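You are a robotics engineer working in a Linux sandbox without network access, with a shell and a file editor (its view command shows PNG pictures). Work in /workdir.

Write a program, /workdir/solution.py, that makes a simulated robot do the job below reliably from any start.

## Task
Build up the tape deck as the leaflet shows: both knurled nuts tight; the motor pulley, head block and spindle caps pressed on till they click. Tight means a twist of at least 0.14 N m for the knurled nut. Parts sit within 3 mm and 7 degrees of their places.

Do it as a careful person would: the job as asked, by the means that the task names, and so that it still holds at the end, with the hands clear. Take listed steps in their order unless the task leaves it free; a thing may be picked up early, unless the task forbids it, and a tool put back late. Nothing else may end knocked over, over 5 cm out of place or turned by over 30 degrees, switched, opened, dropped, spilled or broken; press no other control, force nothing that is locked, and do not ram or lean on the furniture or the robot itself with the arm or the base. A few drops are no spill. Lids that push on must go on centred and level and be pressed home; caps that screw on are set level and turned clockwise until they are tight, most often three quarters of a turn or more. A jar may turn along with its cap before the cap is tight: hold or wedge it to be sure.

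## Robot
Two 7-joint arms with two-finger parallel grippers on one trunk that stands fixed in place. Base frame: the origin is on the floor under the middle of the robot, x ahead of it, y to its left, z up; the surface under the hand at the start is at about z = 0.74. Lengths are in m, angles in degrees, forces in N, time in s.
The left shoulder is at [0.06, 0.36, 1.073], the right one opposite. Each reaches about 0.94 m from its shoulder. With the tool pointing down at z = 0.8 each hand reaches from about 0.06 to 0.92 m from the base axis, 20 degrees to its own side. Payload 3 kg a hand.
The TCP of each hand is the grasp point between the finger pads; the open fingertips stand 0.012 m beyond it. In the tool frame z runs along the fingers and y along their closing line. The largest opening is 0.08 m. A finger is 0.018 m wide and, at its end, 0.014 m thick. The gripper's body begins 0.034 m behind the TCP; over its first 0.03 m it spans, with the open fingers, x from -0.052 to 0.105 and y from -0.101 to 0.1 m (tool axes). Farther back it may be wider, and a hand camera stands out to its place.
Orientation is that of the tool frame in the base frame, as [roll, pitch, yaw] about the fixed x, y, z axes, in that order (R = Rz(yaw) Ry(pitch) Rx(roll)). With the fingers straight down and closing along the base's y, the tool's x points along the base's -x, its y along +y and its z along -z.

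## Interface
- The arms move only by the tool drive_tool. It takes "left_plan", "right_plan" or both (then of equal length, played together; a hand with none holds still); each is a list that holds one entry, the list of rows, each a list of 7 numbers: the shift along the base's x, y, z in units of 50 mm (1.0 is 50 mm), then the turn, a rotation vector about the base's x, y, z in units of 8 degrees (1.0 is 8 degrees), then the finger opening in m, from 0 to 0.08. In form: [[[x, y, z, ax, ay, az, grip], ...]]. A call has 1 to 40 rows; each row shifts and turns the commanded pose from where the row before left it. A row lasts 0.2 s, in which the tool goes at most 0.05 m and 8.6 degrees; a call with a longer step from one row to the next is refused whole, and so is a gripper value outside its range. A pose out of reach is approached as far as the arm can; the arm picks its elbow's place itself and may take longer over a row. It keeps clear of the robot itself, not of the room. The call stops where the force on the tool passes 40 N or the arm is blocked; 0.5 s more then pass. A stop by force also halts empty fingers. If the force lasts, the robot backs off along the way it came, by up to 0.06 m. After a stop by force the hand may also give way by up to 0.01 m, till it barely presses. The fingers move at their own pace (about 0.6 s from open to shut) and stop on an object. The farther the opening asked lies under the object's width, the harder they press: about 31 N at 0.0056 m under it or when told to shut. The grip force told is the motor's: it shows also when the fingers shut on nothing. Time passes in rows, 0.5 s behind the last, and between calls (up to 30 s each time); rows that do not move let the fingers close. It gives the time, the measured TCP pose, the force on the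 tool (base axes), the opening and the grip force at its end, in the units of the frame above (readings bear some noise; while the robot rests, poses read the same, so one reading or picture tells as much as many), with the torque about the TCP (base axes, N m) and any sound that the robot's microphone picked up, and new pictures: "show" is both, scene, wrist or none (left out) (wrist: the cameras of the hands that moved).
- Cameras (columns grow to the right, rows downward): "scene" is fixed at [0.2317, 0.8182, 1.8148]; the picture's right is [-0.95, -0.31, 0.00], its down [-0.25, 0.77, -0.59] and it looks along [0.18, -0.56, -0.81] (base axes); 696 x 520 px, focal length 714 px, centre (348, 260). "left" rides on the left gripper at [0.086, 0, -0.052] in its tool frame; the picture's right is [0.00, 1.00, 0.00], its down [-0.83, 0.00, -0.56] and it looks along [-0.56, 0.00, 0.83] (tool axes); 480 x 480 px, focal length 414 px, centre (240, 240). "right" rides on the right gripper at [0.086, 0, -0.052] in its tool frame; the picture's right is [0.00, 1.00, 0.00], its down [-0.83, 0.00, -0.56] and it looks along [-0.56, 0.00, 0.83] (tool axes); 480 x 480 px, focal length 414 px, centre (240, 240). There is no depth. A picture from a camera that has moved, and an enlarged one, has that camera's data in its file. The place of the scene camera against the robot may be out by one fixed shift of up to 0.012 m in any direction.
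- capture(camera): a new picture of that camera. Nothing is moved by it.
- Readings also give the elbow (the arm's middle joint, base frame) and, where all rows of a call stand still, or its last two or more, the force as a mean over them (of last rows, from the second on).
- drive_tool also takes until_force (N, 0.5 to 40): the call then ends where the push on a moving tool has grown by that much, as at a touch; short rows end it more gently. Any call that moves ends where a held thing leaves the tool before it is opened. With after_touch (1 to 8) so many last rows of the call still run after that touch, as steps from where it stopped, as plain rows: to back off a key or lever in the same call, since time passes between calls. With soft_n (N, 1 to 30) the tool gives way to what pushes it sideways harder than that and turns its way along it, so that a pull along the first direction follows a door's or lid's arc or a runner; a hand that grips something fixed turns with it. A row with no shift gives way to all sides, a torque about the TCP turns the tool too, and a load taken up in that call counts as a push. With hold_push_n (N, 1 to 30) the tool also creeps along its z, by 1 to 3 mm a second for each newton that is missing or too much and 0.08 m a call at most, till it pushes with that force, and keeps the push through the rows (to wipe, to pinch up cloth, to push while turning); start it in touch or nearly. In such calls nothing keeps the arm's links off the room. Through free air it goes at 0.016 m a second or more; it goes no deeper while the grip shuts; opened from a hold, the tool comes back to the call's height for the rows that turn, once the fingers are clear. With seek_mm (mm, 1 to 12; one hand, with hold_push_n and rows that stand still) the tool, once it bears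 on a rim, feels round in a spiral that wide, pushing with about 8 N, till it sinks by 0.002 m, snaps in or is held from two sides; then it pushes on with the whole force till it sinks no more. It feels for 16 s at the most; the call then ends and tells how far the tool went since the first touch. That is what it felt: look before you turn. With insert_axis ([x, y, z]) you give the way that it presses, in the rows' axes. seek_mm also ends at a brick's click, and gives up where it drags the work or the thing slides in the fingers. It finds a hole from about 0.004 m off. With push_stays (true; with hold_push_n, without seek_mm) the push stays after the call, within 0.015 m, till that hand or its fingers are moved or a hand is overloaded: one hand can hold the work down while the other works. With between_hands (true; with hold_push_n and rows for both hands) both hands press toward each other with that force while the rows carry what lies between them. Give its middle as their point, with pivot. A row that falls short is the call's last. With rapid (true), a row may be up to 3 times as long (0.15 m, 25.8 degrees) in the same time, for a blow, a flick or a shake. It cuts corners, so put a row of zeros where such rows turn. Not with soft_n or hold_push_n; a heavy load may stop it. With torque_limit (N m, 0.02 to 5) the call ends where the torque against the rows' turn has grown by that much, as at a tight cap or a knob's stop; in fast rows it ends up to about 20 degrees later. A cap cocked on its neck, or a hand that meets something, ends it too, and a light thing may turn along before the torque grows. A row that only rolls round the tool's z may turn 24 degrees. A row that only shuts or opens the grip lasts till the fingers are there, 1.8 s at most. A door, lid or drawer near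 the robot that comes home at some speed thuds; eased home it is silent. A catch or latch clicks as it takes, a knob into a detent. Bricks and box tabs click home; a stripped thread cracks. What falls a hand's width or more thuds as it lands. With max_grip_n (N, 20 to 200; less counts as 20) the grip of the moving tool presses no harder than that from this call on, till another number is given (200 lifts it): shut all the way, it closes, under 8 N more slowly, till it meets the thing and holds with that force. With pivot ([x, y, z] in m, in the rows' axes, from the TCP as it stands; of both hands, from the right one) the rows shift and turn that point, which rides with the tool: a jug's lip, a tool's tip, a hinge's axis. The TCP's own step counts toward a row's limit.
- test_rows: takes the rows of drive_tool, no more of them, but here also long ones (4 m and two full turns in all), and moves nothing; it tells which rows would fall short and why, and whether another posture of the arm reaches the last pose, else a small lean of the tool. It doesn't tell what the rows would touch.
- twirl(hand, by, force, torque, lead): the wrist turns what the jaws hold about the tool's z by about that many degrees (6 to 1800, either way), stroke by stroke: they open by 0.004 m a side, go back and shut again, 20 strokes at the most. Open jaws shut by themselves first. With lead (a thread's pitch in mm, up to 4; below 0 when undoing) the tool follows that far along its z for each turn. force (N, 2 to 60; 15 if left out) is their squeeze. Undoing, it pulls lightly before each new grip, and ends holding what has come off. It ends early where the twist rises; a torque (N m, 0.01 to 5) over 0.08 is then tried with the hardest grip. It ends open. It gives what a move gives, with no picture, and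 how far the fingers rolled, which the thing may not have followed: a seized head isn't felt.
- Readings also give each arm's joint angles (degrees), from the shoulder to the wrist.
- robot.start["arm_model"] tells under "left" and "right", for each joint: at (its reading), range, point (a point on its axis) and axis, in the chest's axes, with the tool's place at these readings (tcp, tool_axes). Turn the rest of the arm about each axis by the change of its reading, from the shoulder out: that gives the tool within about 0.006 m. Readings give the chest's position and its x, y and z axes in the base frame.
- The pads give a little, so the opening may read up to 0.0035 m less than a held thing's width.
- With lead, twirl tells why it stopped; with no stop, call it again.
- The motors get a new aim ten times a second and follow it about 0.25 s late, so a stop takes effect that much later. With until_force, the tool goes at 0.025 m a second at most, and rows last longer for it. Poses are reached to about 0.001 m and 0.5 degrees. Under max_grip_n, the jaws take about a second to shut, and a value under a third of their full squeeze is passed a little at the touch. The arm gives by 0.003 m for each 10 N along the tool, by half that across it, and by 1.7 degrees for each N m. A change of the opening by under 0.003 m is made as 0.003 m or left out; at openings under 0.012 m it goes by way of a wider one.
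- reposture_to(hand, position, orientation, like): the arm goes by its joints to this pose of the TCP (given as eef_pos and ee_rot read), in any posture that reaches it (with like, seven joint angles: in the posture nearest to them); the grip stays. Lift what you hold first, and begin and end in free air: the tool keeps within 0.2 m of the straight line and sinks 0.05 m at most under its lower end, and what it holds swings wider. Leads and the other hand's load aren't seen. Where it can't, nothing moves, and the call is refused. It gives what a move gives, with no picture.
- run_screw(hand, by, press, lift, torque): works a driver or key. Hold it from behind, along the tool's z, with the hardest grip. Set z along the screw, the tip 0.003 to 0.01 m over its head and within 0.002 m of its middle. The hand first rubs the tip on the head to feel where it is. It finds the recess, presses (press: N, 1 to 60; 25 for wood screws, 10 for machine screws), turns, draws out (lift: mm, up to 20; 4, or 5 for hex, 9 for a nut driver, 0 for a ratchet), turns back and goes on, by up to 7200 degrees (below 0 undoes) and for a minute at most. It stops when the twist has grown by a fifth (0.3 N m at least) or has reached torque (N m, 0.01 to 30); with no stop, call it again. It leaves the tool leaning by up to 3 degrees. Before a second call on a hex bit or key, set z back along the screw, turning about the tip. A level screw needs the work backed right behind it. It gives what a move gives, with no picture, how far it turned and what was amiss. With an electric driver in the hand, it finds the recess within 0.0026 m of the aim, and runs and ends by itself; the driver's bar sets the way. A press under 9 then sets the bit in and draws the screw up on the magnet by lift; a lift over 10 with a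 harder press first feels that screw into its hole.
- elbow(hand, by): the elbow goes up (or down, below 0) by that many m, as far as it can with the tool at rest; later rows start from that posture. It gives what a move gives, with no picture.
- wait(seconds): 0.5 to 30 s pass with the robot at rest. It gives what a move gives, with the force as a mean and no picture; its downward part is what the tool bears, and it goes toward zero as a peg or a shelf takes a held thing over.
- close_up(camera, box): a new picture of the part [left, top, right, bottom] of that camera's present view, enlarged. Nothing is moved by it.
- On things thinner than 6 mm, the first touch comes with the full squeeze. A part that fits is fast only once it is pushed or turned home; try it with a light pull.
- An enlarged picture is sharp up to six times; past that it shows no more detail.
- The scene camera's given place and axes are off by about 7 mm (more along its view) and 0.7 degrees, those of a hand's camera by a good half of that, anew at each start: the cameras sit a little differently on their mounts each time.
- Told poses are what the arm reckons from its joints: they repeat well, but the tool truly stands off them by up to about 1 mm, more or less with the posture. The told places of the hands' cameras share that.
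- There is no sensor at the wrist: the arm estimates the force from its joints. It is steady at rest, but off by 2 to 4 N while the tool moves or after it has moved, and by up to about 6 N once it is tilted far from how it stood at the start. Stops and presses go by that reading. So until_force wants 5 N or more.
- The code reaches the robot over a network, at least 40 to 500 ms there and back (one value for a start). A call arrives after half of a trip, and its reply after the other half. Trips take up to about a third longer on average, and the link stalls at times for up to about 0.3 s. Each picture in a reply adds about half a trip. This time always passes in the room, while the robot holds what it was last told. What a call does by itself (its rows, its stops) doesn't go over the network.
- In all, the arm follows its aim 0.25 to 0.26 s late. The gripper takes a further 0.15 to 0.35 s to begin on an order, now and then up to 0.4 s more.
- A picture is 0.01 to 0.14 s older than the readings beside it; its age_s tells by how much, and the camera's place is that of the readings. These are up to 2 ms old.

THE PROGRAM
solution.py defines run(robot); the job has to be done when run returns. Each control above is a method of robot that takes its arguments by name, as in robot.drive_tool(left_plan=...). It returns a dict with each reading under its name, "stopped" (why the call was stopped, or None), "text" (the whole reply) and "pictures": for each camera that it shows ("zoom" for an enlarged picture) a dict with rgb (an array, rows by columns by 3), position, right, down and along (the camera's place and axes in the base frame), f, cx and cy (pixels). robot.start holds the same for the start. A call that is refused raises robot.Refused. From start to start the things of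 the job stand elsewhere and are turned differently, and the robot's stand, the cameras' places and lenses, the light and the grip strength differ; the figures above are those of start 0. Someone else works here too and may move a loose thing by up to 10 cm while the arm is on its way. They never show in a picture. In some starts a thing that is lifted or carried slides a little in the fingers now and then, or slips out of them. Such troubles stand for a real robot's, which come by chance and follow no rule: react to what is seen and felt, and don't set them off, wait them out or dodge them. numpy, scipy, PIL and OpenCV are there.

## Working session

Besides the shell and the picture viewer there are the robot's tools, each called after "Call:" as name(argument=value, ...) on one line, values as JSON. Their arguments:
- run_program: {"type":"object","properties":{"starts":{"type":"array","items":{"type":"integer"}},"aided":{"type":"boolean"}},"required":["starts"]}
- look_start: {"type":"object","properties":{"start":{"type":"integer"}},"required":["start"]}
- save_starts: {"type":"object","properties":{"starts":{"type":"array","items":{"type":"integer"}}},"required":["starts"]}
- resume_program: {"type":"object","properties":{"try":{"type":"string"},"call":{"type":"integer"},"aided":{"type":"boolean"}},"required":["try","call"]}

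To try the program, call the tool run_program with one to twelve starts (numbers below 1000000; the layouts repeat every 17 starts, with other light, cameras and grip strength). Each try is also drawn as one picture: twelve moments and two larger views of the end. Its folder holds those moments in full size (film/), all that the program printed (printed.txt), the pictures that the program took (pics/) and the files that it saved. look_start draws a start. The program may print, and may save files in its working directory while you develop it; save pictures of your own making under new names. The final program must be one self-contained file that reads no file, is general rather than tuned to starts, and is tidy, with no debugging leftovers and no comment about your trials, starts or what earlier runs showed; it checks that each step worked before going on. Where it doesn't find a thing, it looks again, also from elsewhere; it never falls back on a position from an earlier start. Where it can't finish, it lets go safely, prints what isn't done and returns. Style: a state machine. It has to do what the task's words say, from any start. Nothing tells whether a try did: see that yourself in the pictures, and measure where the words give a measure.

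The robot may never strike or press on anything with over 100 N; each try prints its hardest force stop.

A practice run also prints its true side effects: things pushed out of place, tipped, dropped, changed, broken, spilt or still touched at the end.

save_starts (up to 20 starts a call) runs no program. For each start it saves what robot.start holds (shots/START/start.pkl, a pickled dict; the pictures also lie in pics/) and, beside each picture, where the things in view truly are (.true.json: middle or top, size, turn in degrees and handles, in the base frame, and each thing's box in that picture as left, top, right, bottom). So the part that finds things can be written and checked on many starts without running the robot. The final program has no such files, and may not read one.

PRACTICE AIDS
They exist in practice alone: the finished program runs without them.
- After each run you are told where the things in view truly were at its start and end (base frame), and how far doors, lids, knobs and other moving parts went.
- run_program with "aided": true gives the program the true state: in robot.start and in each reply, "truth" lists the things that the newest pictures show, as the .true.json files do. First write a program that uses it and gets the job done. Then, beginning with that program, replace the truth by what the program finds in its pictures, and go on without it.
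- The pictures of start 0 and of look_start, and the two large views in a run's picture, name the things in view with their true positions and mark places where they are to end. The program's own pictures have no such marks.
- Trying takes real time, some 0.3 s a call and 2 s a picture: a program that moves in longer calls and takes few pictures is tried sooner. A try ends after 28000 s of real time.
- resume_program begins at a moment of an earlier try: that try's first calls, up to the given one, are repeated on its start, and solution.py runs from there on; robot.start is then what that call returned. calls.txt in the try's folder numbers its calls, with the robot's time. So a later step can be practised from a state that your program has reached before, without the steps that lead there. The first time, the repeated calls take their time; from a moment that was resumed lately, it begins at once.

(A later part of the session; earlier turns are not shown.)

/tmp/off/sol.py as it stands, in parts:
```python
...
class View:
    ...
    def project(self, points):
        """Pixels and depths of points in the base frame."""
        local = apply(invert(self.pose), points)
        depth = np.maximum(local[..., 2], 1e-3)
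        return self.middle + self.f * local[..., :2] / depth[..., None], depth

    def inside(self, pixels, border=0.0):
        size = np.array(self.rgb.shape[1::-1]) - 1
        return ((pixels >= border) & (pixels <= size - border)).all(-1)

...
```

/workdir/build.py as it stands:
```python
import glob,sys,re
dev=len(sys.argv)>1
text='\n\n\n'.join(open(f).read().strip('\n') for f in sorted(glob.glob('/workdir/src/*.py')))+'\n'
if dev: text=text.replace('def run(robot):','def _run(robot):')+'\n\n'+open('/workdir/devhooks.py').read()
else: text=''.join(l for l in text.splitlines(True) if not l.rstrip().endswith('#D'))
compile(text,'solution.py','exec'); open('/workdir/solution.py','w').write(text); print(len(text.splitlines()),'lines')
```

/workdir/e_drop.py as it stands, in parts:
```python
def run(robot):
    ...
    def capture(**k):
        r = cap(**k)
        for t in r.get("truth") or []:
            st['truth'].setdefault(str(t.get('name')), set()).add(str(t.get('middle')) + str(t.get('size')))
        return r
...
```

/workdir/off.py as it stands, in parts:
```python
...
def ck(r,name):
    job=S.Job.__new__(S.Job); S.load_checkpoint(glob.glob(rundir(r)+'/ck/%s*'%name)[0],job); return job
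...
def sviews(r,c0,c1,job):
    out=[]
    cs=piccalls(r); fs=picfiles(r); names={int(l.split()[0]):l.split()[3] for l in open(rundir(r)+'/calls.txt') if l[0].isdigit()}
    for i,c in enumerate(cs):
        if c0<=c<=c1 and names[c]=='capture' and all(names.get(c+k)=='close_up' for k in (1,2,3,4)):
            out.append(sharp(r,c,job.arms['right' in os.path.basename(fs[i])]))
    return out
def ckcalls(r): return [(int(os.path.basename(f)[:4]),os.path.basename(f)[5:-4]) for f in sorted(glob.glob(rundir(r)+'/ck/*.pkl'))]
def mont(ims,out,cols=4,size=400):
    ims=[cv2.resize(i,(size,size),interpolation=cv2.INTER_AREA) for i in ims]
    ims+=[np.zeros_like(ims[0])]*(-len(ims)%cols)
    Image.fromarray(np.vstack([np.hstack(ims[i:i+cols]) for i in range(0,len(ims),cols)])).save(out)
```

```bash
cd /workdir && cat src/g_arm.py
```

```text
# ---------------------------------------------------------------- the arms

DOWN = np.diag([-1.0, 1.0, -1.0])
OPEN = 0.08
TRAVEL_PACE, NEAR_PACE, TOUCH_PACE = 40 * MM, 15 * MM, 1.8 * MM    # for each row
TOUCH_FORCE = 7
NUT_TWIST = 0.2         # N m, with a margin over what is asked
NUT_SQUEEZE = 30        # N; the nut slips in the fingers at about 0.009 N m for each N
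TRAVEL_HEIGHTS = TABLE + np.array([0.13, 0.17, 0.22, 0.29, 0.37])


class Setback(Exception):
    """A step did not work out as planned."""


class Surprise(Setback):
    """Something is not where it was thought to be."""


class NoWay(Setback):
    """The arm cannot get to a pose."""


def tool_rotation(yaw, lean=0.0):
    """Fingers down, turned by yaw; a positive lean lifts the camera."""
    return turn(yaw * Z) @ turn(lean * Y) @ DOWN


def split_rotation(rotation):
    """A tool rotation as a level rotation vector that tips it, and its yaw before that."""
    tip = turn_between(-Z, rotation[:, 2])
    return turn_vector(tip), yaw_of(tip.T @ rotation @ DOWN)


def raised(pose, height):
    return shifted(pose, max(height - pose[2, 3], 0) * Z)


def leg(start, end, pace, extra_turns=0):
    """Poses, one a row, on the straight way from start to end, easing in and out."""
    (tip0, yaw0), (tip1, yaw1) = split_rotation(start[:3, :3]), split_rotation(end[:3, :3])
    swing = wrap(yaw1 - yaw0) + 2 * np.pi * extra_turns
    shift = end[:3, 3] - start[:3, 3]
    angle = np.hypot(swing, np.linalg.norm(tip1 - tip0))
    count = int(np.ceil(max(np.linalg.norm(shift) / pace, angle / (7 * DEG)) - 1e-6))
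    steps = np.ones(count) if count < 3 else np.r_[0.5, np.ones(count - 1), 0.5]
    return [frame(turn(tip0 + s * (tip1 - tip0)) @ tool_rotation(yaw0 + s * swing),
                  start[:3, 3] + s * shift) for s in np.cumsum(steps) / max(steps.sum(), 1)]


class Kinematics:
    """An arm's joints, from the model that the robot gives."""

    def __init__(self, model, chest):
        self.zero = np.radians(model["at"])
        self.low, self.high = np.radians(model["range"]).T + np.outer((1, -1), (6, 5, 6, 1, 6, 6, 8)) * DEG
        self.low[3] = 34 * DEG      # the arm is nearly stretched
        self.axes, self.points = unit(model["axis"]), np.array(model["point"]) + chest
        self.skews = np.array([np.cross(np.eye(3), axis) for axis in self.axes])
        self.tool = frame(Rotation.from_matrix(np.array(model["tool_axes"]).T).as_matrix(),
                          np.array(model["tcp"]) + chest)
        self.shoulder = self.points[0]
        self._postures = {}

    def forward(self, angles):
        """The tool's pose, and the axis and a point of every joint."""
        change = (angles - self.zero)[:, None, None]
        turns = np.eye(3) + np.sin(change) * self.skews + (1 - np.cos(change)) * self.skews @ self.skews
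        rotation, place = np.eye(3), np.zeros(3)
        axes, points = np.zeros((7, 3)), np.zeros((7, 3))
        for i in range(7):
            axes[i], points[i] = rotation @ self.axes[i], rotation @ self.points[i] + place
            rotation = rotation @ turns[i]
            place = points[i] - rotation @ self.points[i]
        return frame(rotation, place) @ self.tool, axes, points

    def solve(self, goal, angles, rounds=25):
        """Joint angles near the given ones for this pose, within their ranges, or None."""
        for attempt in range(rounds):
            pose, axes, points = self.forward(angles)
            miss = np.r_[goal[:3, 3] - pose[:3, 3],
                         0.2 * cv2.Rodrigues(goal[:3, :3] @ pose[:3, :3].T)[0].ravel()]
            if attempt and np.linalg.norm(miss) < 1.5 * MM:
                return angles if ((angles > self.low) & (angles < self.high)).all() else None
            jacobian = np.r_[np.cross(axes, pose[:3, 3] - points).T, 0.2 * axes.T]
            inverse = jacobian.T @ np.linalg.inv(jacobian @ jacobian.T + 2e-4 * np.eye(6))
            rest = np.zeros(7)
            rest[2] = -0.2 * angles[2] * (attempt < rounds // 3)
            step = inverse @ (miss - jacobian @ rest) + rest
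            angles = angles + step * min(1, 0.5 / max(np.abs(step).max(), 1e-9))
        return None

    def posture(self, goal):
        """Joint angles for about this pose with the elbow up, or None."""
        key = (*np.rint(goal[:3, 3] / (8 * MM)), *np.rint(goal[:3, :3].ravel() * 20))
        if key not in self._postures:
            offset, home = goal[:3, 3] - self.shoulder, self.tool[:3, 3] - self.shoulder
            swing = wrap(np.arctan2(offset[1], offset[0]) - np.arctan2(home[1], home[0]))
            roll = split_rotation(goal[:3, :3])[1] - split_rotation(self.tool[:3, :3])[1] - swing
            middle = (self.low[6] + self.high[6]) / 2
            angles = self.zero.copy()
            angles[0] += swing * self.axes[0, 2]
            angles[6] = middle + wrap(angles[6] + roll * self.axes[6, 2] - middle)
            near_enough = np.linalg.norm(offset - 0.1 * goal[:3, 2]) < 0.86
            self._postures[key] = self.solve(goal, angles) if near_enough else None
        return self._postures[key]

    def follow(self, poses, angles):
        """Joint angles along these poses, or None where the arm would fall short."""
        trail = []
        for pose in poses:
            angles = self.solve(pose, angles, rounds=9)
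            if angles is None:
                return None
            trail.append(angles)
        return trail

    def clear(self, angles, space):
        """Whether the wrist and the forearm keep off the things and off the other arm's foot."""
        points = self.forward(angles)[2]
        middles = np.array([points[6], points[5], 0.75 * points[5] + 0.25 * points[3]])
        to_foot = np.linalg.norm(middles[:, :2] - self.shoulder[:2] * (1, -1), axis=1)
        return space.gap(middles - 55 * MM * Z).min() > 55 * MM and to_foot.min() > 0.22

    def strain(self, tool, space):
        """0 where the arm gets down to this pose easily, 1 and more near its limits, else infinite."""
        postures = [self.posture(pose) for pose in (tool, raised(tool, TRAVEL_HEIGHTS[0] + 0.03))]
        if any(angles is None for angles in postures) or not self.clear(postures[0], space):
            return np.inf
        spare = np.minimum(postures - self.low, self.high - postures).min(0)
        return float((np.maximum(1 - spare / (25 * DEG), 0) ** 2).sum())


class Arm:
    """One arm with its hand camera. aim is the pose that it was last told to hold."""

    def __init__(self, robot, hand):
        self.robot, self.hand, self.reply = robot, hand, robot.start
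        self.joints = Kinematics(robot.start["arm_model"][hand], np.array(robot.start["chest position"]))
        self.side = 1 if hand == "left" else -1
        self.mount = Mount()
        self.lens = View(robot.start["pictures"][hand], self.mount, OPEN)
        self.bias = np.zeros(3)     # what the readings miss of the tool's place, in about this posture
        self.aim, self.grip = self.measured, OPEN
        self.load = None        # the width of what the fingers hold
        self.clicked = False
        self.dead_ends = []     # poses to which no way was found

    def read(self, name):
        return self.reply[f"{self.hand}_{name}"]

    @property
    def measured(self):
        return frame(Rotation.from_euler("xyz", self.read("ee_rot"), degrees=True).as_matrix(),
                     self.read("eef_pos") + self.bias)

    @property
    def angles(self):
        return np.radians(self.read("joint angles"))

    @property
    def opening(self):
        return self.read("grip_width")

    def distance(self, place):
        return np.linalg.norm((place - self.joints.shoulder)[:2])

    def heading(self, place):
        x, y, _ = place - self.joints.shoulder
        return np.arctan2(y, x)

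    # Moving

    def plan(self, poses):
        twists = (twist_between(start, end) for start, end in zip([self.aim, *poses], poses))
        return {f"{self.hand}_plan": [[[*map(float, np.r_[twist[:3] / 0.05, twist[3:] / (8 * DEG)]),
                                        float(self.grip)] for twist in twists]]}

    def take_in(self, reply):
        self.reply = reply
        self.clicked |= any(word in str(reply.get("heard")) for word in ("snap", "click"))
        if reply["stopped"] or reply.get("heard"): note("  reply", self.hand, str(reply["stopped"])[:150], reply.get("heard"), self.measured[:3, 3] * 1e3, self.opening)  #D
        if self.load is not None and self.opening < self.load - 3 * MM:
            self.load, self.aim = None, self.measured
            raise Surprise("the part has slipped out of the fingers")
        return reply["stopped"]

    def drive(self, poses, **options):
        """Plays one row for each pose. Tells why the robot stopped early, if it did."""
        for first in range(0, len(poses), 40):
            rows = poses[first:first + 40]
            stopped = self.take_in(self.robot.drive_tool(**self.plan(rows), **options))
            self.aim = self.measured if stopped or "hold_push_n" in options else rows[-1]
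            if stopped:
                return stopped
        return None

    def move(self, poses):
        stopped = self.drive(poses)
        miss = twist_between(self.aim, self.measured)
        if stopped or np.linalg.norm(miss[:3]) > 8 * MM or np.linalg.norm(miss[3:]) > 4 * DEG:
            self.aim = self.measured
            raise Surprise(f"the {self.hand} arm did not get through: {stopped or 'out of reach'}")

    def go(self, goal, pace=NEAR_PACE):
        self.move(leg(self.aim, goal, pace))

    def lift(self, height):
        """Straight up, the first bit slowly."""
        free = shifted(self.aim, np.clip(height - self.aim[2, 3], 0, 20 * MM) * Z)
        self.move(leg(self.aim, free, 6 * MM) + leg(free, raised(free, height), 30 * MM))

    def feel_down(self, height, pace=TOUCH_PACE):
        """Straight down to that height or to a touch. Tells how far above the height it ended."""
        start = self.aim
        if self.drive(leg(start, shifted(start, (height - start[2, 3]) * Z), pace), until_force=TOUCH_FORCE):
            self.aim = shifted(start, (self.measured[2, 3] - start[2, 3]) * Z)
        return self.measured[2, 3] - height

    def settle(self, goal, tolerance):
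        """To a near pose, correcting what the arm misses it by."""
        for _ in range(3):
            self.go(goal)
            self.look()
            miss = twist_between(self.aim, goal)
            note("  settle", miss[:3] * 1e3, miss[3:] / DEG)  #D
            if np.linalg.norm(miss[:2]) < tolerance and np.linalg.norm(miss[3:]) < tolerance / MM * DEG:
                return

    def set_fingers(self, opening):
        self.grip, self.load = opening, None
        self.drive([self.aim])

    def grasp(self, width, play=0.0, squeeze=200):
        self.grip = 0.0
        self.drive([self.aim], max_grip_n=squeeze)
        note("  grasped", self.opening, self.read("grasp_force"))  #D
        if not -3 * MM < self.opening - width < 1.5 * MM + play:
            self.set_fingers(min(max(self.opening, width) + 8 * MM, OPEN))
            raise Setback("the fingers did not shut on the part as meant")
        self.load = self.opening

    def press(self):
        """Pushes along the fingers, ever harder, till it clicks, and eases off. Tells whether it clicked."""
        for force in (16, 23, 30):
            if not self.clicked:
                self.drive([self.aim] * 6, hold_push_n=force)
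                note("  press", force, self.read("ft_force"), self.measured[2, 3])  #D
        if not self.clicked:
            self.drive([shifted(self.aim, -2 * MM * Z)] * 3)
        self.drive([self.aim] * 4, hold_push_n=2)
        note("  eased", self.read("ft_force"), self.measured[2, 3])  #D
        return self.clicked

    def twirl(self, angle):
        """Runs the nut between the fingers down by that many degrees, or till its twist rises."""
        while angle > 6:
            reply = self.robot.twirl(hand=self.hand, by=min(angle, 1800), force=NUT_SQUEEZE, torque=NUT_TWIST,
                                     lead=NUT_PITCH / MM)
            stopped, self.aim = self.take_in(reply), self.measured
            note("  twirl", angle, reply.get("fingers rolled"), reply.get("strokes"), self.aim[:3, 3] * 1e3)  #D
            if stopped and "twist" not in stopped:
                raise Setback(f"the nut does not turn: {stopped}")
            angle = 0 if stopped else angle - max(abs(reply["fingers rolled"]), 90)

    def wring(self, width):
        """Turns the nut on till it slips in the fingers, whose squeeze thus sets the twist."""
        self.go(nudged(self.aim, np.r_[0, 0, 0, 25 * DEG * Z]))
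        self.grasp(width, squeeze=NUT_SQUEEZE)
        self.load = None
        self.drive([nudged(self.aim, np.r_[0, 0, 0, -angle * DEG * Z]) for angle in range(2, 51, 2)],
                   torque_limit=2.5 * NUT_TWIST)
        note("  wrung", self.read("grasp_force"), self.read("ft_torque"))  #D

    def keeps_off(self, tools, space, load):
        """Whether the hand and its load pass over the things in all these poses."""
        lowered = [shifted(tool, -14 * MM * Z) for tool in tools]
        tips = np.vstack([finger_points(self.opening)[::4], load])
        return min(space.body_room(lowered).min(), space.room(lowered, tips, 0).min()) > 8 * MM

    def ways_to(self, goal, space, load):
        """Ways to a pose that keep off the things, the low and short ones first: up and across, then down."""
        near = np.linalg.norm((goal - self.aim)[:2, 3]) < 40 * MM
        halfway = (self.heading(self.aim[:3, 3]) + self.heading(goal[:3, 3])) / 2
        for detour, height in product((False, True), [0] * int(near) + list(TRAVEL_HEIGHTS)):
            start, end = raised(self.aim, height), raised(goal, height)
            via = frame(tool_rotation(halfway), self.joints.shoulder + 0.5 * turn(halfway * Z) @ X)
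            via[2, 3] = max(start[2, 3], end[2, 3])
            for turns in product((0, 1, -1), repeat=1 + detour):
                corners = [start, via, end] if detour else [start, end]
                across = [pose for a, b, extra in zip(corners, corners[1:], turns)
                          for pose in leg(a, b, TRAVEL_PACE, extra)]
                if self.keeps_off([start, *across], space, load):
                    yield leg(self.aim, start, 25 * MM) + across, leg(end, goal, 25 * MM)

    def travel(self, goal, space, load=np.zeros((0, 3))):
        """Moves to a pose above the things. load holds points of what is carried, in the tool frame."""
        for foreseen in (True, False):
            for over, down in islice(self.ways_to(goal, space, load), None if foreseen else 8):
                trail = self.joints.follow(over + down, self.angles)
                if foreseen if trail is None else not all(self.joints.clear(a, space) for a in trail[::2]):
                    continue
                if self.can_play(over + down):
                    self.move(over)
                    self.straighten(space, load)
                    return self.move(down)
        self.dead_ends.append(goal)
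        raise NoWay(f"the {self.hand} arm finds no way")

    def straighten(self, space, load):
        """Brings the elbow back up, from where it has wandered to the side and the arm is less true."""
        upright = self.joints.posture(self.aim)
        if upright is None or np.abs(upright - self.angles)[:5].max() < 20 * DEG:
            return
        swept = [self.joints.forward(angles)[0] for angles in np.linspace(self.angles, upright, 20)]
        note("  straighten", np.rint(self.angles / DEG), np.rint(upright / DEG), "sweep", np.ptp([s[:3, 3] for s in swept], axis=0) * 1e3, self.keeps_off(swept, space, load))  #D
        if self.aim[2, 3] > TRAVEL_HEIGHTS[0] - MM and self.keeps_off(swept, space, load):
            with suppress(self.robot.Refused):
                t0 = self.reply["time"]  #D
                stopped = self.take_in(self.robot.reposture_to(
                    hand=self.hand, position=list(self.read("eef_pos")), orientation=list(self.read("ee_rot")),
                    like=np.degrees(upright).tolist()))
                note("  straightened", self.reply["time"] - t0, np.rint(self.angles / DEG), twist_between(self.aim, self.measured) * 1e3)  #D
                self.aim = self.measured
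                if stopped:
                    raise Surprise(f"the {self.hand} arm did not get through: {stopped}")

    def try_travel(self, goal, space):
        try:
            self.travel(goal, space)
        except NoWay:
            return False
        return True

    def park(self, space):
        home = frame(DOWN, (0.38, self.side * 0.58, TABLE + 0.4))
        if np.linalg.norm(home[:3, 3] - self.aim[:3, 3]) > 30 * MM:
            self.travel(home, space)

    def can_play(self, way):
        rows = way[::-1][::len(way) // 40 + 1][::-1]
        try:
            return not rows or not self.robot.test_rows(**self.plan(rows)).get(f"{self.hand} hand would fall short")
        except self.robot.Refused:
            return False

    # Looking

    def view(self, picture):
        """The camera's pose tells the tool's more truly than the readings do."""
        view = View(picture, self.mount, self.opening)
        self.aim, self.bias = view.tool, view.tool[:3, 3] - self.read("eef_pos")
        return view

    def close_up(self, box):
        return self.robot.close_up(camera=self.hand, box=[int(v) for v in box])["pictures"]["zoom"]

    def look(self):
        return self.view(self.robot.capture(camera=self.hand)["pictures"][self.hand])

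    def look_at(self, place, radius):
        """An enlarged picture of what is within that radius of a place."""
        pixel, depth = self.lens.taken_from(self.aim).project(place)
        size = self.lens.rgb.shape[0]
        half = int(np.clip(radius * self.lens.f / depth, size / 12, size / 2))
        middle = np.clip(np.rint(pixel), half, size - half)
        return self.view(self.close_up((*(middle - half), *(middle + half))))

    def look_sharply(self):
        """The whole view at twice the sharpness, put together from four enlarged pictures."""
        whole = self.robot.capture(camera=self.hand)["pictures"][self.hand]
        size = whole["rgb"].shape[0]
        half, rgb = size // 2, np.zeros((2 * size, 2 * size, 3), np.uint8)
        for left, top in product((0, half), repeat=2):
            tile = cv2.resize(self.close_up((left, top, left + half, top + half))["rgb"], (size, size))
            rgb[2 * top:2 * top + size, 2 * left:2 * left + size] = match_tones(
                tile, whole["rgb"][top:top + half, left:left + half])
        return self.view({**whole, "rgb": rgb, **{key: 2 * whole[key] for key in ("f", "cx", "cy")}})


def match_tones(tile, reference):
    """The tile with the exposure of the reference picture."""
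    ours, theirs = (cv2.resize(image, (60, 60), interpolation=cv2.INTER_AREA).astype(float)
                    for image in (tile, reference))
    usable = (np.maximum(ours, theirs) < 235) & (ours > 20)
    gain = np.median(theirs[usable] / ours[usable]) if usable.sum() > 50 else 1.0
    return np.clip(tile * gain, 0, 255).astype(np.uint8)
```

```bash
cd /workdir && cat off.py u8.py devhooks.py ed.py; ls runs | tail -30; df -h /workdir | tail -1; free -g
```

```text
# offline helper: load dev solution, checkpoints and pictures
import os,sys,json,glob,types,numpy as np
os.environ['OMP_NUM_THREADS']='1'
from PIL import Image
os.makedirs('/tmp/off',exist_ok=True)
text='\n\n\n'.join(open(f).read().strip('\n') for f in sorted(glob.glob('/workdir/src/*.py')))+'\n'
text=text.replace('def run(robot):','def _run(robot):')+'\n\n'+open('/workdir/devhooks.py').read()
S=types.ModuleType('sol'); sys.modules['sol']=S
cwd=os.getcwd(); os.chdir('/tmp/off'); open('/tmp/off/sol.py','w').write(text); exec(compile(text,'/tmp/off/sol.py','exec'),S.__dict__); os.chdir(cwd)
S.note=lambda *a: print(' '.join(map(S._fmt,a))); _show=S.show; S.show=lambda *a:None
S._ROBOT.append(None)
def rundir(r): return glob.glob('/workdir/runs/%s*'%r)[0] if not r.startswith('/') else r
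def ck(r,name):
    job=S.Job.__new__(S.Job); S.load_checkpoint(glob.glob(rundir(r)+'/ck/%s*'%name)[0],job); return job
def picfiles(r): return sorted((f for f in glob.glob(rundir(r)+'/pics/*.png') if not os.path.basename(f).startswith('000')),key=lambda f:int(os.path.basename(f).split('_')[0]))
def piccalls(r): return [int(l.split()[0]) for l in open(rundir(r)+'/calls.txt') if 'capture' in l or 'close_up' in l]
def picfile(r,call): return dict(zip(piccalls(r),picfiles(r)))[call]
def picture(f):
    d=json.load(open(f[:-4]+'.json')); d['rgb']=np.array(Image.open(f).convert('RGB')); return d
def view(r,call,arm,opening=0.08): return S.View(picture(picfile(r,call)),arm.mount,opening)
def sharp(r,call,arm):
    cs=piccalls(r); i=cs.index(call); ps=[picture(picfile(r,c)) for c in cs[i:i+5]]
    whole=ps[0]; size=480; half=240; rgb=np.zeros((960,960,3),np.uint8)
    for (left,top),p in zip(S.product((0,half),repeat=2),ps[1:]):
        rgb[2*top:2*top+size,2*left:2*left+size]=S.match_tones(p['rgb'],whole['rgb'][top:top+half,left:left+half])
    return S.View({**whole,'rgb':rgb,**{k:2*whole[k] for k in ('f','cx','cy')}},arm.mount,0.08)
def overlay(v,items):
    import cv2
    im=v.rgb.copy()
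    for shape,pose in items:
        t=S.trace(shape,pose,v)
        for p,n in zip(t.pixels,t.normals):
            d=np.array([n[1],-n[0]])*1.5
            cv2.line(im,tuple(((p-d)*16).astype(int)),tuple(((p+d)*16).astype(int)),(0,255,0),1,cv2.LINE_AA,4)
    return im
import pickle,cv2
def oview(r,n):
    d=pickle.load(open(rundir(r)+'/o/%03d.pkl'%n,'rb')); v=S.View.__new__(S.View)
    v.rgb=cv2.imdecode(d['png'],1); v.f=d['f']; v.middle=d['middle']; v.told=d['told']; v.mount=S.Mount(d['error']); v.opening=d['opening']; v._levels={}
    return v,d['pose'],d['kind']
def opics(r,tag):
    "list of (n, state line, checkpoint call)"
    out=[]; st=call=None
    for l in open(rundir(r)+'/log.txt'):
        if l[0].isupper() and ' t=' in l: st=l.strip()
        if l.startswith('    call'): call=int(l.split()[1])
        if l.startswith('    pic') and l.split()[2]==tag: out.append((int(l.split()[1]),st,call))
    return out
def sviews(r,c0,c1,job):
    out=[]
    cs=piccalls(r); fs=picfiles(r); names={int(l.split()[0]):l.split()[3] for l in open(rundir(r)+'/calls.txt') if l[0].isdigit()}
    for i,c in enumerate(cs):
        if c0<=c<=c1 and names[c]=='capture' and all(names.get(c+k)=='close_up' for k in (1,2,3,4)):
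            out.append(sharp(r,c,job.arms['right' in os.path.basename(fs[i])]))
    return out
def ckcalls(r): return [(int(os.path.basename(f)[:4]),os.path.basename(f)[5:-4]) for f in sorted(glob.glob(rundir(r)+'/ck/*.pkl'))]
def mont(ims,out,cols=4,size=400):
    ims=[cv2.resize(i,(size,size),interpolation=cv2.INTER_AREA) for i in ims]
    ims+=[np.zeros_like(ims[0])]*(-len(ims)%cols)
    Image.fromarray(np.vstack([np.hstack(ims[i:i+cols]) for i in range(0,len(ims),cols)])).save(out)
from off import *
import re
def samples(batch):
    "survey samples after drops: run, c0, c1, kind, truth middle"
    out=[]
    for d in sorted(glob.glob('/workdir/runs/%s*'%batch)):
        r=os.path.basename(d); L=open(d+'/log.txt').read().splitlines(); dropped=False; c0=None; n=0
        for i,l in enumerate(L):
            if l.startswith('DROP') or 'slipped' in l: dropped=True; n=0
            if l.startswith('SURVEY'): c0=int(L[i+1].split()[1])
            if l.startswith('  TRUTH') and dropped:
                c1=next(int(x.split()[1]) for x in L[i:] if x.startswith('    call'))
                ts=[np.array(eval(m)) for m in re.findall(r'(\[[^\]]*\])\[',l)]; sz=[np.array(eval(m)) for m in re.findall(r'\](\[[^\]]*\])',l)]
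                out.append(dict(r=r,c0=c0,c1=c1,kind=l.split('(')[0][8:].strip(),truth=ts,size=sz,n=n)); n+=1
    return out
if __name__=='__main__':
    ims=[]
    for s in samples('027'):
        if s['n'] or not s['truth']: continue
        job=ck(s['r'],'%04d_SURVEY'%s['c0']); V=sviews(s['r'],s['c0'],s['c1'],job); t=s['truth'][0]
        V=[v for v in V if v.inside(v.project(t)[0],150)] or V
        v=min(V,key=lambda v:np.linalg.norm(v.eye-t)); px,dep=v.project(t); h=int(0.125*v.f/dep)
        im=cv2.getRectSubPix(v.rgb,(2*h,2*h),tuple(map(float,px))); im=cv2.resize(im,(330,330)); cv2.putText(im,'%s %d'%(s['r'][-2:],s['c0']),(5,20),0,0.6,(0,255,0),2); ims.append(im)
    mont(ims,'/tmp/a.png',5,330)
# dev-only hooks, inserted after the imports by build.py dev
import pickle as _pickle, os as _os, time as _time
np.set_printoptions(precision=3, suppress=True, linewidth=250, legacy='1.25')
_BLANK = np.zeros((480, 480, 3), np.uint8); _log = open('log.txt', 'a', buffering=1); _N = [0, 0]; _ROBOT = []
def _fmt(a):
    if isinstance(a, (float, np.floating)): return '%.4g' % a
    if isinstance(a, (list, tuple)): return '(' + ' '.join(map(_fmt, a)) + ')'
    return str(a)
def note(*a): _log.write(' '.join(map(_fmt, a)) + '\n')
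def show(tag, view, shape, pose):
    im = view.rgb.copy(); t = trace(shape, pose, view)
    for p, n in zip(t.pixels, t.normals):
        d = np.array([n[1], -n[0]]) * 1.5
        cv2.line(im, tuple(((p - d) * 16).astype(int)), tuple(((p + d) * 16).astype(int)), (0, 255, 0), 1, cv2.LINE_AA, 4)
    _N[0] += 1; _os.makedirs('o', exist_ok=True); cv2.imwrite('o/%03d_%s.jpg' % (_N[0], tag), im[..., ::-1]); note('    pic', _N[0], tag)
    _pickle.dump(dict(png=cv2.imencode('.png', view.rgb)[1], f=view.f, middle=view.middle, told=view.told, error=view.mount.error, opening=view.opening, pose=pose, kind=next((k.name for k in (*SMALL_KINDS, PLATE) if k.shape is shape), 'deck')), open('o/%03d.pkl' % _N[0], 'wb'))
def _named():
    return {**{k.name: k for k in (*SMALL_KINDS, PLATE)}, **{'seat%d' % i: s for i, s in enumerate(SEATS)}, 'b0': BOARDS[0], 'b1': BOARDS[1], 'DECK': DECK, 'blank': _BLANK}
class _Counter:
    def __init__(s, robot): s.r = robot; s.start = robot.start; s.Refused = robot.Refused
    def __getattr__(s, name):
        def call(**k):
            _N[1] += 1
            return getattr(s.r, name)(**k)
        return call
class _P(_pickle.Pickler):
    def persistent_id(s, o):
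        if isinstance(o, _Counter): return 'robot'
        if isinstance(o, np.ndarray) and o.shape == (480, 480, 3): return 'blank'
        if isinstance(o, type) and o.__module__ == __name__: return 'class:' + o.__name__
        return s.names.get(id(o))
class _U(_pickle.Unpickler):
    def persistent_load(s, n): return _ROBOT[0] if n == 'robot' else globals()[n[6:]] if n.startswith('class:') else _named()[n]
def checkpoint(job, state):
    _os.makedirs('ck', exist_ok=True); note('    call', _N[1], 'cpu %.0f' % _time.process_time())
    d = dict(job.__dict__); b = d['bench'] = copy(job.bench); b.assembly = None
    for a in job.arms: a.joints._postures.clear(); a.reply = {k: v for k, v in a.reply.items() if k != 'pictures'}
    p = _P(open('ck/%04d_%s.pkl' % (_N[1], state.name), 'wb')); p.names = {id(v): k for k, v in _named().items()}; p.dump(d)
def load_checkpoint(path, job):
    job.__dict__.update(_U(open(path, 'rb')).load()); job.bench.build_up([s for s in SEATS if s not in job.todo])
def run(robot):
    _ROBOT.append(_Counter(robot))
    if robot.start.get('time') == 0: return _run(_ROBOT[0])
    path = open('/workdir/resume.txt').read().strip(); job = Job.__new__(Job); load_checkpoint(path, job)
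    _N[1] = int(path.split('/')[-1][:4]); job.run(State[path.split('/')[-1][5:-4]])
def sub(p,a,b,n=1):
    p='/workdir/src/'+[f for f in __import__('os').listdir('/workdir/src') if f.startswith(p)][0]
    s=open(p).read(); assert s.count(a)>=1,(p,a); assert n!=1 or s.count(a)==1,(p,a,s.count(a)); open(p,'w').write(s.replace(a,b))
def between(p,a,b,new):
    p='/workdir/src/'+[f for f in __import__('os').listdir('/workdir/src') if f.startswith(p)][0]
    s=open(p).read(); assert s.count(a)==1,(a,s.count(a)); i=s.index(a); j=s.index(b,i+1) if b else len(s); open(p,'w').write(s[:i]+new+s[j:])
023_start54
023_start55
023_start58
023_start59
023_start61
023_start62
023_start63
023_start64
023_start65
023_start67
024_start61
025_start61
026_start69
026_start70
026_start71
026_start73
026_start74
026_start77
026_start78
026_start80
026_start83
026_start84
027_start69
027_start70
027_start73
027_start74
027_start77
027_start78
027_start83
027_start84
/dev/vda        252G  7.2G   74G   9% /
               total        used        free      shared  buff/cache   available
Mem:               3           0           3           0           0           3
Swap:              0           0           0
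```

```bash
cd /workdir && python build.py && sed -i "s/t.get('middle')/t.get('centre')/; s/str(t.get('size'))/str([t.get('yaw'), t.get('tilt')])/" e_drop.py && cat > u11.py <<'EOF'
from off import *
T={74:(0.41,0.099,0.794),78:(0.453,0.197,0.776),70:(0.625,0.256,0.789),73:(0.603,0.191,0.765),77:(0.558,0.302,0.799),84:(0.436,0.029,0.81),69:(0.489,0.269,0.781),83:(0.591,0.172,0.747)}
def last_survey(r,k=-1):
    cs=ckcalls(r); ii=[i for i,(c,n) in enumerate(cs) if n=='SURVEY']; i=ii[k]
    job=ck(r,'%04d_%s'%cs[i+1]); return job,sviews(r,cs[i][0],cs[i+1][0],job)
if __name__=='__main__':
  ims=[]
  for s,t in T.items():
    r='027_start%d'%s; t=np.array(t); job,V=last_survey(r)
    V=[v for v in V if v.inside(v.project(t)[0],150)] or V
    V=sorted(V,key=lambda v:np.linalg.norm(v.eye-t))
    for v in (V[0],V[-1]):
        px,dep=v.project(t); h=int(0.135*v.f/dep)
        im=cv2.getRectSubPix(v.rgb,(2*h,2*h),tuple(map(float,px))); im=cv2.resize(im,(400,400)); cv2.putText(im,str(s),(5,20),0,0.7,(0,255,0),2); ims.append(im)
  mont(ims,'/tmp/a.png',4,400)
EOF
python u11.py
```

```text
2349 lines
```

View /tmp/a.png

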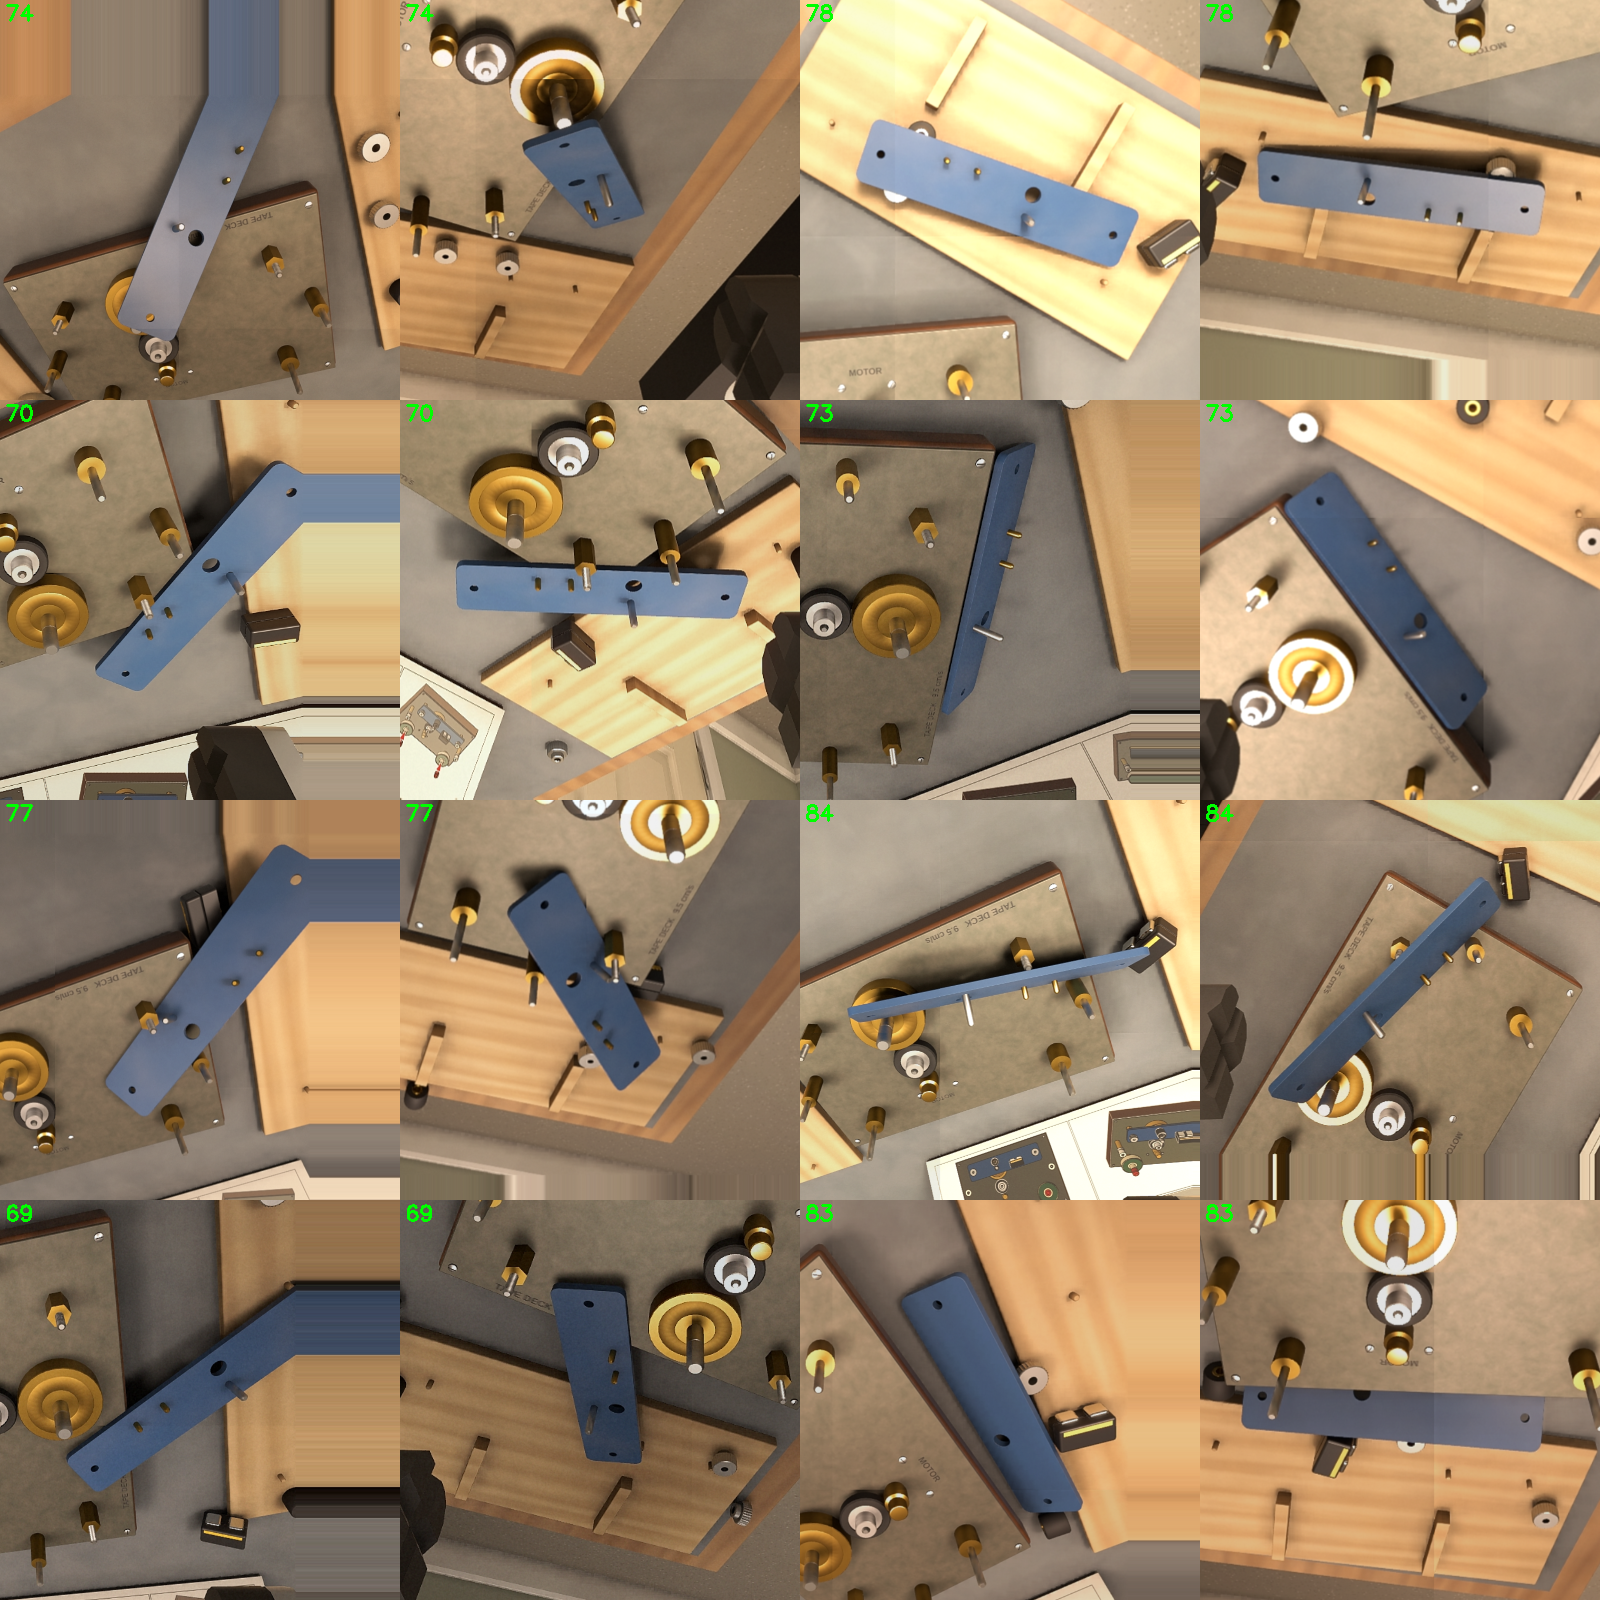

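```bash
cd /workdir && for s in 73 74 78 70 77 84 69; do echo "=== $s"; grep -v "^    " runs/027_start$s/log.txt | awk '/^DROP/{f=1} f' | grep -E "^DROP|TROUBLE|grasp |grasped|rest |fine|^CHECK|  held" | cut -c1-170 | uniq | head -34; done
```

```text
=== 73
DROP head plate at [0.606 0.136 0.87 ] in deck [ -1.847 -62.509 129.651]
TROUBLE dropped on purpose
  fine [601.947 188.111 771.367] [0.139 0.273 0.952] low 10.04
  grasp left lean 0 yaw -116.9 w 0.0049 0.0189 held [-20.993  16.689  16.621] v 13.91
  grasped 0.0043 30.1
  rest lean 17.88 yaw -65.13 [0.544 0.387 0.785] tilt 0.03431
  fine [566.545 382.473 764.476] [-0.001  0.003  1.   ] low 20.91
  grasp left lean -0.0002756 yaw 4.847 w 0.044 0.058 held [-13.5   0.   12. ] v 4.376
  grasped 0.0436 29.7
DROP head plate at [0.583 0.149 0.87 ] in deck [ 24.401 -63.099 129.367]
TROUBLE dropped on purpose
  fine [586.54  230.33  755.552] [ 0.124 -0.025  0.992] low -0.2671
  grasp left lean -8.971e-16 yaw -148.5 w 0.0049 0.0189 held [ 7.969 21.213 26.325] v 14.13
  grasped 0.0043 30.1
  rest lean 5.304 yaw 45.33 [0.587 0.373 0.789] tilt 0.03431
  fine [564.945 381.465 764.472] [-0.    -0.004  1.   ] low 20.93
  grasp left lean -0.0001107 yaw 0.4142 w 0.044 0.058 held [-9.  0. 12.] v 4.442
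  grasped 0.0434 30.1
DROP head plate at [0.579 0.263 0.871] in deck [  80.788 -163.145  130.35 ]
TROUBLE dropped on purpose
  fine [577.498 273.086 760.174] [-0.206 -0.24   0.949] low 0.09742
  grasp left lean 5 yaw -130.7 w 0.0049 0.0189 held [ 18.883 -17.773  18.484] v 13.91
  grasped 0.0043 30.3
  rest lean -13.41 yaw -69.05 [0.587 0.374 0.786] tilt 0.03431
  fine [565.987 379.83  764.612] [-0.002  0.002  1.   ] low 21.05
  grasp left lean 0.0005988 yaw -178.8 w 0.044 0.058 held [13.5  0.  12. ] v 4.328
  grasped 0.0434 30.1
DROP head plate at [0.592 0.195 0.871] in deck [  37.636 -108.372  129.829]
TROUBLE dropped on purpose
TROUBLE no head plate is in sight
  fine [585.836 237.939 783.724] [0.023 0.13  0.991] low 27.24
  grasp left lean 7.415 yaw 91.5 w 0.044 0.058 held [ 2.  0. 12.] v 4.325
  grasped 0.0434 29.9
TROUBLE the part has slipped out of the fingers
=== 74
DROP head plate at [0.464 0.054 0.871] in deck [ -7.808 -48.064 130.053]
TROUBLE dropped on purpose
  fine [383.358 132.414 765.889] [-0.234  0.028  0.972] low -0.09973
  grasp right lean 12.74 yaw 152.4 w 0.044 0.058 held [-2.  0. 10.] v 4.434
  grasped 0.0436 36.2
DROP head plate at [0.431 0.08  0.871] in deck [-29.181 -84.286 130.002]
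TROUBLE dropped on purpose
TROUBLE no head plate is in sight
=== 78
DROP head plate at [0.463 0.088 0.87 ] in deck [ 67.071  75.029 129.623]
TROUBLE dropped on purpose
TROUBLE no head plate is in sight
=== 70
DROP head plate at [0.613 0.148 0.871] in deck [ 13.951 -49.784 130.016]
TROUBLE dropped on purpose
  fine [696.18  178.607 742.741] [-0.001  0.     1.   ] low -0.4728
  grasp left lean 10 yaw -1.113 w 0.0049 0.0189 held [  4.319 -22.     26.578] v 14.06
  grasped 0.0041 42
  rest lean 9.914 yaw 90.08 [0.618 0.426 0.787] tilt 0.08956
  fine [641.    415.467 765.244] [-0.002 -0.     1.   ] low 21.9
  grasp left lean -0.001107 yaw -0.3199 w 0.044 0.058 held [-2.  -0.   7.5] v 4.504
  grasped 0.0436 42.1
DROP head plate at [0.616 0.19  0.87 ] in deck [ 55.437 -55.903 129.631]
TROUBLE dropped on purpose
TROUBLE no head plate is in sight
=== 77
DROP head plate at [0.58  0.343 0.871] in deck [-163.767  -29.833  130.033]
TROUBLE dropped on purpose
  fine [584.231 407.332 762.006] [ 0.09  -0.035  0.995] low 9.58
  grasp left lean 5.548 yaw -19.38 w 0.044 0.058 held [-0.5  0.   7.5] v 4.525
  grasped 0.0435 37.9
DROP head plate at [0.581 0.377 0.87 ] in deck [-197.367  -28.85   129.945]
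TROUBLE dropped on purpose
  fine [585.252 407.931 762.194] [ 0.089 -0.035  0.995] low 9.899
  grasp left lean 5.485 yaw -19.27 w 0.044 0.058 held [2.  0.  7.5] v 4.501
  grasped 0.0435 37.8
  rest lean 0.06626 yaw -0.1564 [0.592 0.465 0.769] tilt 0.1618
  fine [590.878 464.011 764.913] [ 0.002 -0.001  1.   ] low 21.8
  grasp left lean 0.001699 yaw -0.2269 w 0.044 0.058 held [2.  0.  7.5] v 4.524
  grasped 0.0435 37.7
DROP head plate at [0.57  0.255 0.871] in deck [-75.187 -39.584 130.764]
TROUBLE dropped on purpose
TROUBLE no head plate is in sight
=== 84
DROP head plate at [0.43  0.267 0.871] in deck [-298.131  -41.41   129.975]
TROUBLE dropped on purpose
  fine [430.87  266.911 764.815] [ 0.003 -0.001  1.   ] low 21.15
  grasp left lean 0.001246 yaw 5.109 w 0.044 0.058 held [-0.5 -0.  12. ] v 4.322
  grasped 0.0433 30
DROP head plate at [0.424 0.129 0.871] in deck [-160.057  -44.426  130.054]
TROUBLE dropped on purpose
TROUBLE no head plate is in sight
  fine [414.682 197.569 769.447] [-0.015  0.108  0.994] low 19.44
  grasp right lean 2.648 yaw 162.9 w 0.044 0.058 held [-2.   0.   7.5] v 4.45
  grasped 0.0436 30.1
  rest lean -0.00148 yaw 5.038 [0.428 0.265 0.77 ] tilt 0.04785
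  fine [431.141 265.83  764.797] [ 0.002 -0.     1.   ] low 21.08
  grasp right lean 0.000772 yaw 5.018 w 0.044 0.058 held [0.5 0.  7.5] v 4.453
  grasped 0.0436 29.6
DROP head plate at [ 0.418 -0.031  0.871] in deck [ -0.463 -46.932 129.822]
TROUBLE dropped on purpose
TROUBLE no head plate is in sight
=== 69
DROP head plate at [0.488 0.342 0.871] in deck [   5.05  -205.098  130.461]
TROUBLE dropped on purpose
  fine [488.575 368.954 760.807] [ 0.081 -0.     0.997] low 10.55
  grasp left lean 0.0002601 yaw -37.32 w 0.044 0.058 held [ 2.  0. 12.] v 4.565
TROUBLE the head plate has moved
  fine [488.174 369.092 760.978] [ 0.081 -0.001  0.997] low 10.74
  grasp left lean 20 yaw -37.13 w 0.044 0.058 held [-1.144  0.    10.652] v 14.3
  grasped 0.0434 42.5
  rest lean 19.97 yaw 0.3113 [0.492 0.416 0.769] tilt 0.08722
  fine [489.454 414.777 764.994] [-0. -0.  1.] low 21.92
  grasp left lean 0.0002641 yaw -179.8 w 0.044 0.058 held [-2. -0. 10.] v 4.268
  grasped 0.0434 42.8
DROP head plate at [0.488 0.322 0.871] in deck [   4.714 -185.758  130.228]
TROUBLE dropped on purpose
  fine [482.165 343.362 759.132] [ 0.001 -0.123  0.992] low 5.042
  grasp left lean 5.73 yaw -125.2 w 0.044 0.058 held [-2. -0. 12.] v 4.53
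  grasped 0.0432 43
DROP head plate at [0.483 0.233 0.87 ] in deck [  4.265 -96.218 129.837]
TROUBLE dropped on purpose
TROUBLE no head plate is in sight
```

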